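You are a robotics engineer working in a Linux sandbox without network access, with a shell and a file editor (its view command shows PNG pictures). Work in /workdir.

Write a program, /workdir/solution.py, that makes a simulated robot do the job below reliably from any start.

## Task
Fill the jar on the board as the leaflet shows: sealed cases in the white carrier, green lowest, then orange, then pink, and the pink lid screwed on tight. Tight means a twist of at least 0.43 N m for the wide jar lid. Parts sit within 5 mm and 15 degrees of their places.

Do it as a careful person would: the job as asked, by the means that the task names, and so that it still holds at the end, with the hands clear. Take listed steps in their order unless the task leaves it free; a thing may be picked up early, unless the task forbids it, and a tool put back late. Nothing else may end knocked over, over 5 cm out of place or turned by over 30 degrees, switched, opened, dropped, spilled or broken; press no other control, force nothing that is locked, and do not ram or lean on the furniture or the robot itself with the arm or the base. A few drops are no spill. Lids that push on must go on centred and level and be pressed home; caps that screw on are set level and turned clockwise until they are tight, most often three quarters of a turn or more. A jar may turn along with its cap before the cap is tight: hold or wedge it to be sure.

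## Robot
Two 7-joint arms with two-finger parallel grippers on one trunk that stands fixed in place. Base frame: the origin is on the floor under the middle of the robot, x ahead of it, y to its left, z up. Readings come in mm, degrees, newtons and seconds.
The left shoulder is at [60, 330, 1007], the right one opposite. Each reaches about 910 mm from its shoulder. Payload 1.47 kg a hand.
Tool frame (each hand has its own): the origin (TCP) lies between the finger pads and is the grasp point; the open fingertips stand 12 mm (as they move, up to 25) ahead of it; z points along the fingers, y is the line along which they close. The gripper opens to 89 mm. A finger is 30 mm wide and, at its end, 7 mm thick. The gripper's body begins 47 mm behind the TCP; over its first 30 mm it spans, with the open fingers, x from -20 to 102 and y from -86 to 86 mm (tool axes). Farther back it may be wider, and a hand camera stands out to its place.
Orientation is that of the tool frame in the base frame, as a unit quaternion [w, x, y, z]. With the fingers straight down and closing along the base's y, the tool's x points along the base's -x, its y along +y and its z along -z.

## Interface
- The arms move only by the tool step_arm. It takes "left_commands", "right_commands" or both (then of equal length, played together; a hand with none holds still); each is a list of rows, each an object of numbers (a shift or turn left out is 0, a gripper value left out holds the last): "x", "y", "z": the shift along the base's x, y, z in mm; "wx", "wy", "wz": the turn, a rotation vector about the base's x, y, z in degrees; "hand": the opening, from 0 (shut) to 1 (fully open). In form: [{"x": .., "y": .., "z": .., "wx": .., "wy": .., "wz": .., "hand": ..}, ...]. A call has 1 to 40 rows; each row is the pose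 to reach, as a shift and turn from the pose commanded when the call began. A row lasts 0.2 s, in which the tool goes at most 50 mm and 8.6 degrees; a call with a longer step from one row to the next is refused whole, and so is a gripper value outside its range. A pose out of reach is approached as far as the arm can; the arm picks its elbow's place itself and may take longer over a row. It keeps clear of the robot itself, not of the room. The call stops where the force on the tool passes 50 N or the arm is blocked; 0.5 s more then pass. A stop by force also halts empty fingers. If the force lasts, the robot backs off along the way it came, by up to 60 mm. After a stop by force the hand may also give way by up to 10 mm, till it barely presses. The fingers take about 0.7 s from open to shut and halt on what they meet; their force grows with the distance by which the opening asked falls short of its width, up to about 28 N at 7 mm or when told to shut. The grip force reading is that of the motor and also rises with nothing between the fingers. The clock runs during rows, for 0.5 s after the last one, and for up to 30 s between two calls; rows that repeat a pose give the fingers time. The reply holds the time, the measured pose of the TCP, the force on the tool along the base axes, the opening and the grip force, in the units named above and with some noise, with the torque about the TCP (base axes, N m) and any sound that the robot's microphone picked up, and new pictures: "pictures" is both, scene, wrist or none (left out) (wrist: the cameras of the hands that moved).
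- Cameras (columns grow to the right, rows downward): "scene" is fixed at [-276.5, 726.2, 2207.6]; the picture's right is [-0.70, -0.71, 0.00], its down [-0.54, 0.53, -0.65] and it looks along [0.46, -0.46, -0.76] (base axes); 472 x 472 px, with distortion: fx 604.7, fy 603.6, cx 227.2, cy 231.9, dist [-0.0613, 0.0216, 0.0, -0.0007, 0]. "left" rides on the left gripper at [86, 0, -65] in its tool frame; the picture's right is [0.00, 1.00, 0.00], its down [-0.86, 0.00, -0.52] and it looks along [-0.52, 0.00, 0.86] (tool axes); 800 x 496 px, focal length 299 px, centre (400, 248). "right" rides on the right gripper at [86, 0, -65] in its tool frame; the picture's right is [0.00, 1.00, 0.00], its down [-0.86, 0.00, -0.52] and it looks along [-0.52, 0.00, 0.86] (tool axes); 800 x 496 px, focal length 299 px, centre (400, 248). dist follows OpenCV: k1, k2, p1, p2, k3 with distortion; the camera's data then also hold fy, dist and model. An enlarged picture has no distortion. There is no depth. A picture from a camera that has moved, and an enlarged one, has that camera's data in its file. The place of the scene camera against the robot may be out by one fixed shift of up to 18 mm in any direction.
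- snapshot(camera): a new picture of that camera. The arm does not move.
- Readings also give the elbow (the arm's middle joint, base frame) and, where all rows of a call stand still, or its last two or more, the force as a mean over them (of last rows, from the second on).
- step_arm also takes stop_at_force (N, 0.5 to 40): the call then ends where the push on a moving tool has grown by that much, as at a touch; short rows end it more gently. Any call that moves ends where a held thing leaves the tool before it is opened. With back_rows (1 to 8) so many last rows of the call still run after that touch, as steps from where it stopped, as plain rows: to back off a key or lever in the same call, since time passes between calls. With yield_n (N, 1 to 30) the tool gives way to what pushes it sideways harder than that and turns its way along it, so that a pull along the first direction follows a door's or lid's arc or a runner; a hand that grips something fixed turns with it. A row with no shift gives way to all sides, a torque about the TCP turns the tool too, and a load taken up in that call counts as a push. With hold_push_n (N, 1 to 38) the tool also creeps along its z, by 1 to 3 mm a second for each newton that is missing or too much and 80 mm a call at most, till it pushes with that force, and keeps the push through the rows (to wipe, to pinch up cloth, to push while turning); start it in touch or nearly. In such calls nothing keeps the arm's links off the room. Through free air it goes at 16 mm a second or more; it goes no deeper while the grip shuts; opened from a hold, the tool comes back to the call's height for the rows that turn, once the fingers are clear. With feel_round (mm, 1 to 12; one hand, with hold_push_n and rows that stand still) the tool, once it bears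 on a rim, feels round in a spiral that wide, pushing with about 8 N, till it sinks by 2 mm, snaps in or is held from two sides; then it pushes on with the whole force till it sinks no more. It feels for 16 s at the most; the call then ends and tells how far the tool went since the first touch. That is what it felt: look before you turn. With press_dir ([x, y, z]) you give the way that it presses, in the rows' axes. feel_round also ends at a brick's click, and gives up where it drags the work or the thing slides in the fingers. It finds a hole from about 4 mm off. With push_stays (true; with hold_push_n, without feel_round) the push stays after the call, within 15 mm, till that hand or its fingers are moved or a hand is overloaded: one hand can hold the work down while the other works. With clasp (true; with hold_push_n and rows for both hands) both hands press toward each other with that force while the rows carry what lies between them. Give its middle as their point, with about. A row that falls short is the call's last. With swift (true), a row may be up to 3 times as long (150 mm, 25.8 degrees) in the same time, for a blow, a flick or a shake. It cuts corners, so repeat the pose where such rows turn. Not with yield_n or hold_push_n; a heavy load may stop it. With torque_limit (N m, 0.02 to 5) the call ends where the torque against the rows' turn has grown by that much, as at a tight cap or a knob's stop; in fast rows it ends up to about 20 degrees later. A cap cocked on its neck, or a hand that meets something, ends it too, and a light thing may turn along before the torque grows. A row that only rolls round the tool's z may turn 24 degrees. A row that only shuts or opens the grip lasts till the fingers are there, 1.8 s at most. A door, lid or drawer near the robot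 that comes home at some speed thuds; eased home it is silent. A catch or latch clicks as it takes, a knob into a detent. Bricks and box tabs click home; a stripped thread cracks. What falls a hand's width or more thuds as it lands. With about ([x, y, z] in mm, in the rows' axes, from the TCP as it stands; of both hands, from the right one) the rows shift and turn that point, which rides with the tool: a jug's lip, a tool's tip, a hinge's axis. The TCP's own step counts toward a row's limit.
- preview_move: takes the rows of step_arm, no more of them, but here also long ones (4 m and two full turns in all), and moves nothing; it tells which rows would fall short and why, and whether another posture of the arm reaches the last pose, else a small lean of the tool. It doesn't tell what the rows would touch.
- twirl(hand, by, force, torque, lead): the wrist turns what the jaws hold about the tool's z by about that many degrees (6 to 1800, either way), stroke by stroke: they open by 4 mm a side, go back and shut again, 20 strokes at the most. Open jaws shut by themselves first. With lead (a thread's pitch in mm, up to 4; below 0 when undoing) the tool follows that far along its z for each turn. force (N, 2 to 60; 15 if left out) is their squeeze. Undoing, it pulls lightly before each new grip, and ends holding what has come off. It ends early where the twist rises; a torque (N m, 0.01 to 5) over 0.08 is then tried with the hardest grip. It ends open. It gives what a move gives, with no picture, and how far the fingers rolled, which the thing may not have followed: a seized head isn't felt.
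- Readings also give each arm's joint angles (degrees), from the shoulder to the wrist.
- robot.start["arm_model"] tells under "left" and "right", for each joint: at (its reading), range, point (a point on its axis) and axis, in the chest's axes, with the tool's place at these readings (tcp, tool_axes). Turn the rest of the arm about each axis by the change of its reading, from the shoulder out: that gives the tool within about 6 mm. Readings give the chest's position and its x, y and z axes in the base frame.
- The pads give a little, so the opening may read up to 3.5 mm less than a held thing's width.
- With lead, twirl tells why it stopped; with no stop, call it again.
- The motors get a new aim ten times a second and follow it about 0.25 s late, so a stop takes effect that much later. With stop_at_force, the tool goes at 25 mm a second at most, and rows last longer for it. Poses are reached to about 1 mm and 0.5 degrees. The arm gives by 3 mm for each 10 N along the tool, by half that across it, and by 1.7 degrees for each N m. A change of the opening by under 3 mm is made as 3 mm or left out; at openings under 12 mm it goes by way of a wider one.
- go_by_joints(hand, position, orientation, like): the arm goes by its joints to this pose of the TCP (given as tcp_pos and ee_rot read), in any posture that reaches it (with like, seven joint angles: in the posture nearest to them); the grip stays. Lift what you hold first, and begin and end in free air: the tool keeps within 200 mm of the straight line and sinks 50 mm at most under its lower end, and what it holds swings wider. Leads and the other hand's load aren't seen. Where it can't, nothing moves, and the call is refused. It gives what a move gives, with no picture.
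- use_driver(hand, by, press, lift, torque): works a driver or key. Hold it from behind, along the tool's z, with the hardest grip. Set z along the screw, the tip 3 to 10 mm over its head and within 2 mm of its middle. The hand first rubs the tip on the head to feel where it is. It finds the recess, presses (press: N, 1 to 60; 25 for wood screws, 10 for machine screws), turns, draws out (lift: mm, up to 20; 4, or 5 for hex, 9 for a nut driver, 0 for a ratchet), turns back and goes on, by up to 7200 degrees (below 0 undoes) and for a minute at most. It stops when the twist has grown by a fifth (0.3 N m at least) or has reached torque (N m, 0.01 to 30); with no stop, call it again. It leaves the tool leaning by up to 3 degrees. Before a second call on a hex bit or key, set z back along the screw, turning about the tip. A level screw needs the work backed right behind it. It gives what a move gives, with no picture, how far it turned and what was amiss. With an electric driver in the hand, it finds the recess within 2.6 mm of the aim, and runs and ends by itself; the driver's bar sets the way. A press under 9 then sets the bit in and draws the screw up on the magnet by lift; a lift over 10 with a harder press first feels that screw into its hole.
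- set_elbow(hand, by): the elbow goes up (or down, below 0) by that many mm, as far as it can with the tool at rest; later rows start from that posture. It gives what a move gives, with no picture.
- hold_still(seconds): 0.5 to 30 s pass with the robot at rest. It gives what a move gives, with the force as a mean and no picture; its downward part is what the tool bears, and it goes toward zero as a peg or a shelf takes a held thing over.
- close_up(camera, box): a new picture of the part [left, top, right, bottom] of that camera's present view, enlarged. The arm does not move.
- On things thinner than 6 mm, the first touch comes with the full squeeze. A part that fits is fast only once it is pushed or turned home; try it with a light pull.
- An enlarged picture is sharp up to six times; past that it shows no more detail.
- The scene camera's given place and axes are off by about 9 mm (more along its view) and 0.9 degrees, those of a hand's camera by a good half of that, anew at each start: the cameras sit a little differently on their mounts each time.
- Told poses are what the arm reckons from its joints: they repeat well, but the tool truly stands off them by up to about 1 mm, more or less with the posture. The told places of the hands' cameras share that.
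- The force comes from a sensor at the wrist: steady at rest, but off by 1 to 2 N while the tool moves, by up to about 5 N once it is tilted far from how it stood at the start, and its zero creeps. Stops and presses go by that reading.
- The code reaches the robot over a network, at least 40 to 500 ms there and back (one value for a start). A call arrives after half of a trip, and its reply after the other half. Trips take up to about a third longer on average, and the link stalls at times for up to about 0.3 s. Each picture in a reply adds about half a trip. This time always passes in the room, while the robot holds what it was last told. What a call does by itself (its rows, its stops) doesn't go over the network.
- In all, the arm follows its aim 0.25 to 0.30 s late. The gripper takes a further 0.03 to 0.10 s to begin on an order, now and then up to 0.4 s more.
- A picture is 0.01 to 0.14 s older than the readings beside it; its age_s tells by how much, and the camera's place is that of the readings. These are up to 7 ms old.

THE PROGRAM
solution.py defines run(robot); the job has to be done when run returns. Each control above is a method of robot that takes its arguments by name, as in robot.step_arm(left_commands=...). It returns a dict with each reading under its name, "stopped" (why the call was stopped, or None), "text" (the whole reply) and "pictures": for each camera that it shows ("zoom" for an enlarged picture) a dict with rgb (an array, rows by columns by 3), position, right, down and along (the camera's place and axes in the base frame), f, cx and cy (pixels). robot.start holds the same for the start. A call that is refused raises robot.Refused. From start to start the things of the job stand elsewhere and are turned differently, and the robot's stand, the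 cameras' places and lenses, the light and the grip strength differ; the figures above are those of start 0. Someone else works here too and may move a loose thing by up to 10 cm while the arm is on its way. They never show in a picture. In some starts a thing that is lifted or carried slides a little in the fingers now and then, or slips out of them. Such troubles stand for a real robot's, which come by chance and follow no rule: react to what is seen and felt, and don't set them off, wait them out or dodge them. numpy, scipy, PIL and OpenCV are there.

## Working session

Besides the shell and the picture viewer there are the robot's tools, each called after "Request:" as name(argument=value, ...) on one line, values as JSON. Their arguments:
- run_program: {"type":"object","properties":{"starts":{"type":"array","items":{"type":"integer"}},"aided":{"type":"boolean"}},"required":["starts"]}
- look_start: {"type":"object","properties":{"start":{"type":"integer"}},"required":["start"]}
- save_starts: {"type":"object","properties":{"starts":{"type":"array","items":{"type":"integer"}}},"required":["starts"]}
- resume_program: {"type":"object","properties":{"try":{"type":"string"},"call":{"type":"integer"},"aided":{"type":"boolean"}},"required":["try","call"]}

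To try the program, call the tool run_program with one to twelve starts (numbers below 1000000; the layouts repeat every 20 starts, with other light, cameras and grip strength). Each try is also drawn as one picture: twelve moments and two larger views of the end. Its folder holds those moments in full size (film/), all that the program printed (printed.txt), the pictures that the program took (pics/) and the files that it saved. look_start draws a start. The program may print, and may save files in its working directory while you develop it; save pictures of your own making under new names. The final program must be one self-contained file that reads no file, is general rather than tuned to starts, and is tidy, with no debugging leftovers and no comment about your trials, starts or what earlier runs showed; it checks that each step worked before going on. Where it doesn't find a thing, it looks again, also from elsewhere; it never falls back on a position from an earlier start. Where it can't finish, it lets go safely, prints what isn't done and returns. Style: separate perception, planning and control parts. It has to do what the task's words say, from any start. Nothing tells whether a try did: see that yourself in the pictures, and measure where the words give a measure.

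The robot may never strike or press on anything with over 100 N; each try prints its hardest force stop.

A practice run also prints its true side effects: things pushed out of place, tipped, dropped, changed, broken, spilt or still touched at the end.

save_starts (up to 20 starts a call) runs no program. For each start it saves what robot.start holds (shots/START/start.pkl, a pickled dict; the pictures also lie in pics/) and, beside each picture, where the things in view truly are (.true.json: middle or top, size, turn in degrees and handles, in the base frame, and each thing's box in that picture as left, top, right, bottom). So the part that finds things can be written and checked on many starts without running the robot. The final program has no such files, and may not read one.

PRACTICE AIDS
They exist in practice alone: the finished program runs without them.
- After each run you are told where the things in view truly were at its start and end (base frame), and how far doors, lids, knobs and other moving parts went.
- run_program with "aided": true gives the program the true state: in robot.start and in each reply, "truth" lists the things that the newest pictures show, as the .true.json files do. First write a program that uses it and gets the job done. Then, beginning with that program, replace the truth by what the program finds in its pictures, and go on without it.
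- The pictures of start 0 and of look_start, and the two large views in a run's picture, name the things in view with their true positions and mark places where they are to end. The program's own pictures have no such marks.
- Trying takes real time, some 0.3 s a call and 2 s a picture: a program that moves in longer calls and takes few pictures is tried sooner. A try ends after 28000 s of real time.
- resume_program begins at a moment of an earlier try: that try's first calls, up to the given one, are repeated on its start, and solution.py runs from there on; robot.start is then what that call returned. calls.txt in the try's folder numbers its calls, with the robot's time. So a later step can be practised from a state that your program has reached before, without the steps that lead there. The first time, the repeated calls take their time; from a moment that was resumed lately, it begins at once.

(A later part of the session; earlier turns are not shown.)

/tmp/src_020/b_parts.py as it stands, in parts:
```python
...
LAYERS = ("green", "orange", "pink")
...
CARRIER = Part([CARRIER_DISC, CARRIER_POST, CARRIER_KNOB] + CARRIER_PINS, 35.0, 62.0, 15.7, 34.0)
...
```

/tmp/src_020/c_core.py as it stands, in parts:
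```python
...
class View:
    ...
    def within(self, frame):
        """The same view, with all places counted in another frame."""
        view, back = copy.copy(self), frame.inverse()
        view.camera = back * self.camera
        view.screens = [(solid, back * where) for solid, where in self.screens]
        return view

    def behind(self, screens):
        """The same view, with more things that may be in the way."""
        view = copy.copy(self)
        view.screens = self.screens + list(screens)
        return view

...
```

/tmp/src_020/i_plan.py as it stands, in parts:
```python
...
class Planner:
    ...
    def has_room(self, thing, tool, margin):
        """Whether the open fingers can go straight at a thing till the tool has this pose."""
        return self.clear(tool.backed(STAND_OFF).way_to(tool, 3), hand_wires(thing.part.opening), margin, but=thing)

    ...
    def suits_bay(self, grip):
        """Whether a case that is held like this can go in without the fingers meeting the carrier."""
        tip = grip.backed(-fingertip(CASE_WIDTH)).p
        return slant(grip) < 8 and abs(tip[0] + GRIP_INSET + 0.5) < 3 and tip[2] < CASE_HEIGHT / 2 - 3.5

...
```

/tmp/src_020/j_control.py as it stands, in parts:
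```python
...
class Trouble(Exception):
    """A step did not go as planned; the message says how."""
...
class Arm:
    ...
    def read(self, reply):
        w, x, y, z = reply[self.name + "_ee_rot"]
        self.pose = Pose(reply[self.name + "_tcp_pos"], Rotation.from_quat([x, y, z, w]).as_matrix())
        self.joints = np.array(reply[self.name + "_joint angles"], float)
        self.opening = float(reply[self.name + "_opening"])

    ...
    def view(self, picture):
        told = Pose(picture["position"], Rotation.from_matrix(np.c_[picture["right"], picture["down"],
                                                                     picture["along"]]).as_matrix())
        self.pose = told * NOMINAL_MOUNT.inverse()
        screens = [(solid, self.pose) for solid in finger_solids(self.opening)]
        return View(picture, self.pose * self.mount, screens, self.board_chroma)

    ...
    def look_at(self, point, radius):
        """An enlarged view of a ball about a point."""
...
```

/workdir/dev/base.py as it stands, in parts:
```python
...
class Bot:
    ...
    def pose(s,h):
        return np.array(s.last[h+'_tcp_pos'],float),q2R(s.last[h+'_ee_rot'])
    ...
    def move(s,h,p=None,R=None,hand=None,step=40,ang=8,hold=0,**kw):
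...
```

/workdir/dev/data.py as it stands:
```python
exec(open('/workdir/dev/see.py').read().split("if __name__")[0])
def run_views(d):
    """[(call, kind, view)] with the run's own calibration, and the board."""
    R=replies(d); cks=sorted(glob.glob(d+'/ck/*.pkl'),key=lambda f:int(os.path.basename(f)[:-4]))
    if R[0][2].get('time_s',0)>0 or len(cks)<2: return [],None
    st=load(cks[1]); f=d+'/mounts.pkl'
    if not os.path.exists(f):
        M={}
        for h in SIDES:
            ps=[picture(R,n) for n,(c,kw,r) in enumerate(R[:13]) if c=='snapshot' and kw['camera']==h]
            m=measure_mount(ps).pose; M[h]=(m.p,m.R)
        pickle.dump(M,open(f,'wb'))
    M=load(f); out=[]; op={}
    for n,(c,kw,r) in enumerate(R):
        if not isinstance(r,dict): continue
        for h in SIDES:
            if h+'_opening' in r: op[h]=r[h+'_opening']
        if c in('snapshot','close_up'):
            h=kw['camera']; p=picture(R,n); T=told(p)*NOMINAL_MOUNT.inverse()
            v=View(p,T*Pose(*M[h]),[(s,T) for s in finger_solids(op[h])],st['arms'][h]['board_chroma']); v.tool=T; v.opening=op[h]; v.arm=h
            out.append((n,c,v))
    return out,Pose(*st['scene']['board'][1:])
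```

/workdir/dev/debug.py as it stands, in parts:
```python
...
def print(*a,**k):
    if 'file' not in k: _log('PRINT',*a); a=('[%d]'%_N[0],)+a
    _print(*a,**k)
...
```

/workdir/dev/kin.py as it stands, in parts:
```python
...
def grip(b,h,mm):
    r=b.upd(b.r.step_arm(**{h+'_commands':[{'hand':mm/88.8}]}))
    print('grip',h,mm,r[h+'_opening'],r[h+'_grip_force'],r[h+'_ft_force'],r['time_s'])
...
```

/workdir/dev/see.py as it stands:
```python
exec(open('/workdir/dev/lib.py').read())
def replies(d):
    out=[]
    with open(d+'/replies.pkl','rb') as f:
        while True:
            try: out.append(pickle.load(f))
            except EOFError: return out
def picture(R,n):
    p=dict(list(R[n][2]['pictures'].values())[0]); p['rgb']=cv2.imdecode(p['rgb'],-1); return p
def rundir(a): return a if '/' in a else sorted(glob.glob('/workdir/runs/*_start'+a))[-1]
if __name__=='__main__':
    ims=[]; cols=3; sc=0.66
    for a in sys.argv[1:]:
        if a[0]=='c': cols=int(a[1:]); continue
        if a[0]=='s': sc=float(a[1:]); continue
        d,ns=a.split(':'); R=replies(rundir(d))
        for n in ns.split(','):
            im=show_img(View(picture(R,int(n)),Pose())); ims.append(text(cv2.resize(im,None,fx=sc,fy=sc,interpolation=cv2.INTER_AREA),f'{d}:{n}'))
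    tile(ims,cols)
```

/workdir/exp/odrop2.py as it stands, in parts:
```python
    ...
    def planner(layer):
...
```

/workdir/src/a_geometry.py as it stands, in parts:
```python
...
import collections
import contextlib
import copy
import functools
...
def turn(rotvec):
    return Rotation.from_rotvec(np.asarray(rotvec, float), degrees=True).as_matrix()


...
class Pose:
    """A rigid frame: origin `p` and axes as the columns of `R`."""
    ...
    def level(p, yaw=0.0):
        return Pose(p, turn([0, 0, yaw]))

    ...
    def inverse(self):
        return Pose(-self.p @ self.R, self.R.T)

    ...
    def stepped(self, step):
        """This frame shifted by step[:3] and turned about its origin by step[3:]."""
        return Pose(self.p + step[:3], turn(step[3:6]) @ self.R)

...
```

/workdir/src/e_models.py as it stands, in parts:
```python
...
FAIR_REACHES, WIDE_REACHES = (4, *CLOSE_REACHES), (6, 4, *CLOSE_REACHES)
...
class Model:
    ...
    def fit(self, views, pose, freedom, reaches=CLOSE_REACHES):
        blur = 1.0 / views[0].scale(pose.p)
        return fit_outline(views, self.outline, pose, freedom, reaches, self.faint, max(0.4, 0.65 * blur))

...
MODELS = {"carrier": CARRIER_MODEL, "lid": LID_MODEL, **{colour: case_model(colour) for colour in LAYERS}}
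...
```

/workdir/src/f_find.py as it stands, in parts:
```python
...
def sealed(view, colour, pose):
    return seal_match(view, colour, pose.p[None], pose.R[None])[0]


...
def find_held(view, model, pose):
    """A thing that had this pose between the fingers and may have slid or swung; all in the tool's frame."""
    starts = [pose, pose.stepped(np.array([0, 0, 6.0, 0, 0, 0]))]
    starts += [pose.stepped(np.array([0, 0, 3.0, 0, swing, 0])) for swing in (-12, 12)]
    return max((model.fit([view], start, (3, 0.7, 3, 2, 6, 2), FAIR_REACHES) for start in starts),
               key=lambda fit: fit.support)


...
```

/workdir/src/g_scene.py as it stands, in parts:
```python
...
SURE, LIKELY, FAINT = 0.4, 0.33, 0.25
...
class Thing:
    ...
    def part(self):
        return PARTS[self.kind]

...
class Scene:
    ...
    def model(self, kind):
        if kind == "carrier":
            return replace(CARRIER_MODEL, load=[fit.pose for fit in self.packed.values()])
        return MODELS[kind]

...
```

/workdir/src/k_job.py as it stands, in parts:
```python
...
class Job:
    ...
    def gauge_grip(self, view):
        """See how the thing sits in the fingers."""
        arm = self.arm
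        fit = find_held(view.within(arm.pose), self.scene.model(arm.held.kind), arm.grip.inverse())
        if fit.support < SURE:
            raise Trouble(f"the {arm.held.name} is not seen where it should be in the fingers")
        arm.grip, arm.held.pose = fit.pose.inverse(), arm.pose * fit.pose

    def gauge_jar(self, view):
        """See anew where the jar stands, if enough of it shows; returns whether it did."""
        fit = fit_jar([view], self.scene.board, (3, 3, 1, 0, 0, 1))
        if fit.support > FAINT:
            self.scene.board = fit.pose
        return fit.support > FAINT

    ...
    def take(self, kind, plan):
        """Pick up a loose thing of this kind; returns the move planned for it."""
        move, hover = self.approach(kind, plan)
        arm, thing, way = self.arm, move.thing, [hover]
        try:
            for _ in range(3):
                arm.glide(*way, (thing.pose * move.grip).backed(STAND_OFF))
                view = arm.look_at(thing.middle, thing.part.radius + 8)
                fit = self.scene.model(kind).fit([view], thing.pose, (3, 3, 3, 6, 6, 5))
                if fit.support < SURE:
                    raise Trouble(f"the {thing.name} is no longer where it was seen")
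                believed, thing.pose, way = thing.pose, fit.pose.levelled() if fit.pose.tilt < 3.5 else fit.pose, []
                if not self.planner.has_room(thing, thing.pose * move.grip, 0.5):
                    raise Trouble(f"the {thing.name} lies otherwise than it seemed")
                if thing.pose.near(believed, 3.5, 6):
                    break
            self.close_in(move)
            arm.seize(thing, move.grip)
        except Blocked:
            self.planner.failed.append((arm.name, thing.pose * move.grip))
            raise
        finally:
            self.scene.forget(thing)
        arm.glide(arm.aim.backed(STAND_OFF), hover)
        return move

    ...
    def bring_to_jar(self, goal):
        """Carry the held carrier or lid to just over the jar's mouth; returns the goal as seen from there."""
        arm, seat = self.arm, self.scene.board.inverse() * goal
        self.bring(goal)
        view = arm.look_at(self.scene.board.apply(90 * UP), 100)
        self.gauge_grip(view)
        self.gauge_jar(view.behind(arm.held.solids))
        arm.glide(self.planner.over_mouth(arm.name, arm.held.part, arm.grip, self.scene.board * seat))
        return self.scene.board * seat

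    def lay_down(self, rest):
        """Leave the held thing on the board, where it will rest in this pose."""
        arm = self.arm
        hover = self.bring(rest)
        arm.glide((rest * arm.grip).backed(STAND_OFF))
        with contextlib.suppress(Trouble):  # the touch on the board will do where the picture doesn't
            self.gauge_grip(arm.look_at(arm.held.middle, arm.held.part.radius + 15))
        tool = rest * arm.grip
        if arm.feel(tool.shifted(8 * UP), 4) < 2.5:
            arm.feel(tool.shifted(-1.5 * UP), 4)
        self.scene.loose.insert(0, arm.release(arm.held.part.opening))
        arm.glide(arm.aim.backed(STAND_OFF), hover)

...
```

```bash
cd /workdir; cat > /tmp/stand.py <<'E'
exec(open('/workdir/dev/data.py').read())
import re
for s in range(300,310):
    d='/workdir/runs/020_start%d'%s; V,b=run_views(d); V={n:v for n,c,v in V}
    out=''
    for m in re.finditer(r"\[ *(\d+) [ \d.]+\]    fit \['(\w+)'\] sup ([\d.]+) \[([^\]]+)\] yaw ([-\d.]+) tilt (\d\d?\.\d)",open(d+'/log.txt').read()):
        n,kind=int(m[1]),m[2]; v=V[n]; p=np.array(m[4].split(),float)
        if kind not in LAYERS or float(m[6])>4: continue
        f=MODELS[kind].fit([v],Pose.level(p,float(m[5])),(3,3,3,6,6,5))
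        alt=[MODELS[kind].fit([v],f.pose*Pose(R=turn(r)),(3,3,3,6,6,5)) for r in([0,0,90],[0,0,180],[0,0,-90])]
        out+=' | %s s%.2f/%.2f seal %.2f/%.2f'%(kind[0],f.support,max(a.support for a in alt),sealed(v,kind,f.pose),max(sealed(v,kind,a.pose) for a in alt))
    print(s,out)
E
timeout 550 python3 /tmp/stand.py
```

```text
300  | g s0.77/0.58 seal 0.96/-0.25 | g s0.79/0.57 seal 0.90/-0.25 | g s0.79/0.56 seal 0.84/-0.25 | o s0.89/0.71 seal 1.25/-0.25 | o s0.85/0.67 seal 0.75/-0.25 | o s0.82/0.63 seal 0.75/-0.25 | p s0.84/0.65 seal 1.17/-0.25 | p s0.84/0.62 seal 1.14/-0.25 | p s0.86/0.65 seal 1.18/-0.25 | p s0.85/0.62 seal 1.15/-0.24 | p s0.83/0.61 seal 1.14/-0.25
301  | g s0.79/0.56 seal 1.12/-0.22 | g s0.81/0.61 seal 1.00/-0.25 | g s0.69/0.57 seal 0.32/-0.16 | o s0.90/0.74 seal 1.36/0.09 | o s0.89/0.74 seal 1.36/-0.25 | p s0.82/0.68 seal 1.33/-0.25 | p s0.85/0.62 seal 1.30/-0.25 | p s0.80/0.60 seal 0.68/-0.25 | p s0.67/0.56 seal 0.42/-0.24
302  | g s0.82/0.58 seal 1.05/-0.23 | g s0.80/0.56 seal 1.11/-0.25 | g s0.78/0.55 seal 0.99/-0.16 | o s0.91/0.76 seal 1.34/-0.25 | o s0.89/0.72 seal 1.27/-0.25 | o s0.88/0.69 seal 1.39/-0.25 | p s0.88/0.69 seal 1.29/-0.25 | p s0.86/0.66 seal 0.70/-0.25 | p s0.76/0.59 seal 0.47/-0.25
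303  | g s0.85/0.64 seal 1.02/-0.25 | g s0.76/0.57 seal 0.93/-0.24 | o s0.90/0.71 seal 1.33/-0.11 | o s0.90/0.71 seal 1.39/-0.25 | o s0.90/0.71 seal 1.11/-0.25
304  | g s0.80/0.59 seal 1.01/-0.25 | g s0.81/0.63 seal 1.03/-0.24 | o s0.01/0.01 seal -0.49/-0.24 | o s0.92/0.75 seal 1.34/-0.18 | o s0.91/0.72 seal 1.45/-0.25 | o s0.90/0.70 seal 1.40/-0.23 | p s0.88/0.66 seal 1.31/-0.25 | p s0.87/0.69 seal 1.29/-0.25 | p s0.82/0.62 seal 0.71/-0.25
305  | g s0.77/0.53 seal 0.89/-0.24 | g s0.77/0.59 seal 0.88/-0.19 | g s0.79/0.61 seal 0.64/-0.16 | g s0.00/0.01 seal -0.25/-0.25 | g s0.76/0.60 seal 0.38/-0.19 | o s0.90/0.74 seal 1.45/-0.25 | o s0.89/0.71 seal 1.29/-0.25 | o s0.84/0.65 seal 0.70/-0.20 | p s0.82/0.61 seal 1.23/-0.11 | p s0.87/0.64 seal 1.27/-0.25 | p s0.86/0.63 seal 1.28/-0.24
306  | g s0.75/0.55 seal 0.99/-0.25 | g s0.82/0.61 seal 0.60/-0.25 | g s0.72/0.58 seal 0.35/-0.21 | o s0.87/0.68 seal 1.30/-0.25 | o s0.90/0.69 seal 1.44/-0.23 | o s0.89/0.69 seal 1.40/-0.20 | p s0.85/0.67 seal 1.26/-0.20 | p s0.86/0.64 seal 1.26/-0.21 | p s0.85/0.61 seal 1.26/-0.25
307  | g s0.81/0.65 seal 0.99/-0.25 | o s0.87/0.67 seal 1.18/-0.25 | o s0.88/0.68 seal 1.38/-0.11 | p s0.85/0.68 seal 1.17/-0.25 | p s0.84/0.65 seal 1.16/-0.25 | p s0.87/0.65 seal 1.02/-0.25
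308  | g s0.84/0.60 seal 0.95/-0.25 | g s0.84/0.61 seal 1.04/-0.25 | o s0.88/0.69 seal 1.31/-0.25 | o s0.91/0.72 seal 1.29/-0.25 | o s0.90/0.76 seal 1.40/-0.24 | p s0.85/0.68 seal 1.19/-0.25 | p s0.85/0.63 seal 1.26/-0.25
309  | g s0.81/0.58 seal 0.97/-0.24 | g s0.79/0.58 seal 1.03/-0.20 | g s0.80/0.58 seal 0.92/-0.17 | o s0.86/0.65 seal 1.17/-0.23 | o s0.84/0.66 seal 0.25/-0.20
```

```bash
cd /workdir; cat > dev/ed.py <<'E'
def sub(f,a,b):
    f='/workdir/src/'+f if '/' not in f else f
    s=open(f).read(); assert s.count(a)==1,(f,a,s.count(a)); open(f,'w').write(s.replace(a,b))
E
python3 - <<'E'
exec(open('/workdir/dev/ed.py').read())
sub('f_find.py','''    starts = [pose, pose.stepped(np.array([0, 0, 6.0, 0, 0, 0]))]
    starts += [pose.stepped(np.array([0, 0, 3.0, 0, swing, 0])) for swing in (-12, 12)]
    return max((model.fit([view], start, (3, 0.7, 3, 2, 6, 2), FAIR_REACHES) for start in starts),
               key=lambda fit: fit.support)
''','''    steps = [(0, 0, 0, 0, 0, 0), (0, 0, 7, 0, 0, 0), (0, 0, 3, 0, 12, 0), (0, 0, 3, 0, -12, 0)]
    fits = [model.fit([view], pose.stepped(np.array(step)), (3, 0.7, 3, 2, 6, 2), FAIR_REACHES) for step in steps]
    return max(fits, key=lambda fit: fit.support + 0.1 * (fit is fits[0]))
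''')
k='k_job.py'
sub(k,'''        """See how the thing sits in the fingers."""
        arm = self.arm
        fit = find_held(view.within(arm.pose), self.scene.model(arm.held.kind), arm.grip.inverse())
        if fit.support < SURE:
            raise Trouble(f"the {arm.held.name} is not seen where it should be in the fingers")
        arm.grip, arm.held.pose = fit.pose.inverse(), arm.pose * fit.pose
''','''        """See anew how the thing sits in the fingers, if it shows clearly; returns whether it did."""
        arm = self.arm
        fit = find_held(view.within(arm.pose), self.scene.model(arm.held.kind), arm.grip.inverse())
        if fit.support > SURE:
            arm.grip, arm.held.pose = fit.pose.inverse(), arm.pose * fit.pose
        return fit.support > SURE
''')
sub(k,'''        self.gauge_grip(view)
        self.gauge_jar(view.behind(arm.held.solids))
''','''        if not self.gauge_grip(view) and arm.held.part is CARRIER:  # the lid is checked once it lies on the jar
            raise Trouble("the carrier has shifted in the fingers")
        self.gauge_jar(view.behind(arm.held.solids))
''')
sub(k,'''        with contextlib.suppress(Trouble):  # the touch on the board will do where the picture doesn't
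            self.gauge_grip(arm.look_at(arm.held.middle, arm.held.part.radius + 15))
''','''        self.gauge_grip(arm.look_at(arm.held.middle, arm.held.part.radius + 15))
''')
sub('a_geometry.py','import contextlib\n','')
sub(k,'''        self.gauge_grip(view)
        if not planner.suits_bay(arm.grip):''','''        if not (self.gauge_grip(view) and planner.suits_bay(arm.grip)):''')
sub(k,'''                if not self.planner.has_room(thing, thing.pose * move.grip, 0.5):
''','''                if (not self.planner.has_room(thing, thing.pose * move.grip, 0.5)
                        or move.bay is not None and sealed(view, kind, thing.pose) < 0.05):
''')
E
./build.sh
```

```text
2013 lines
```

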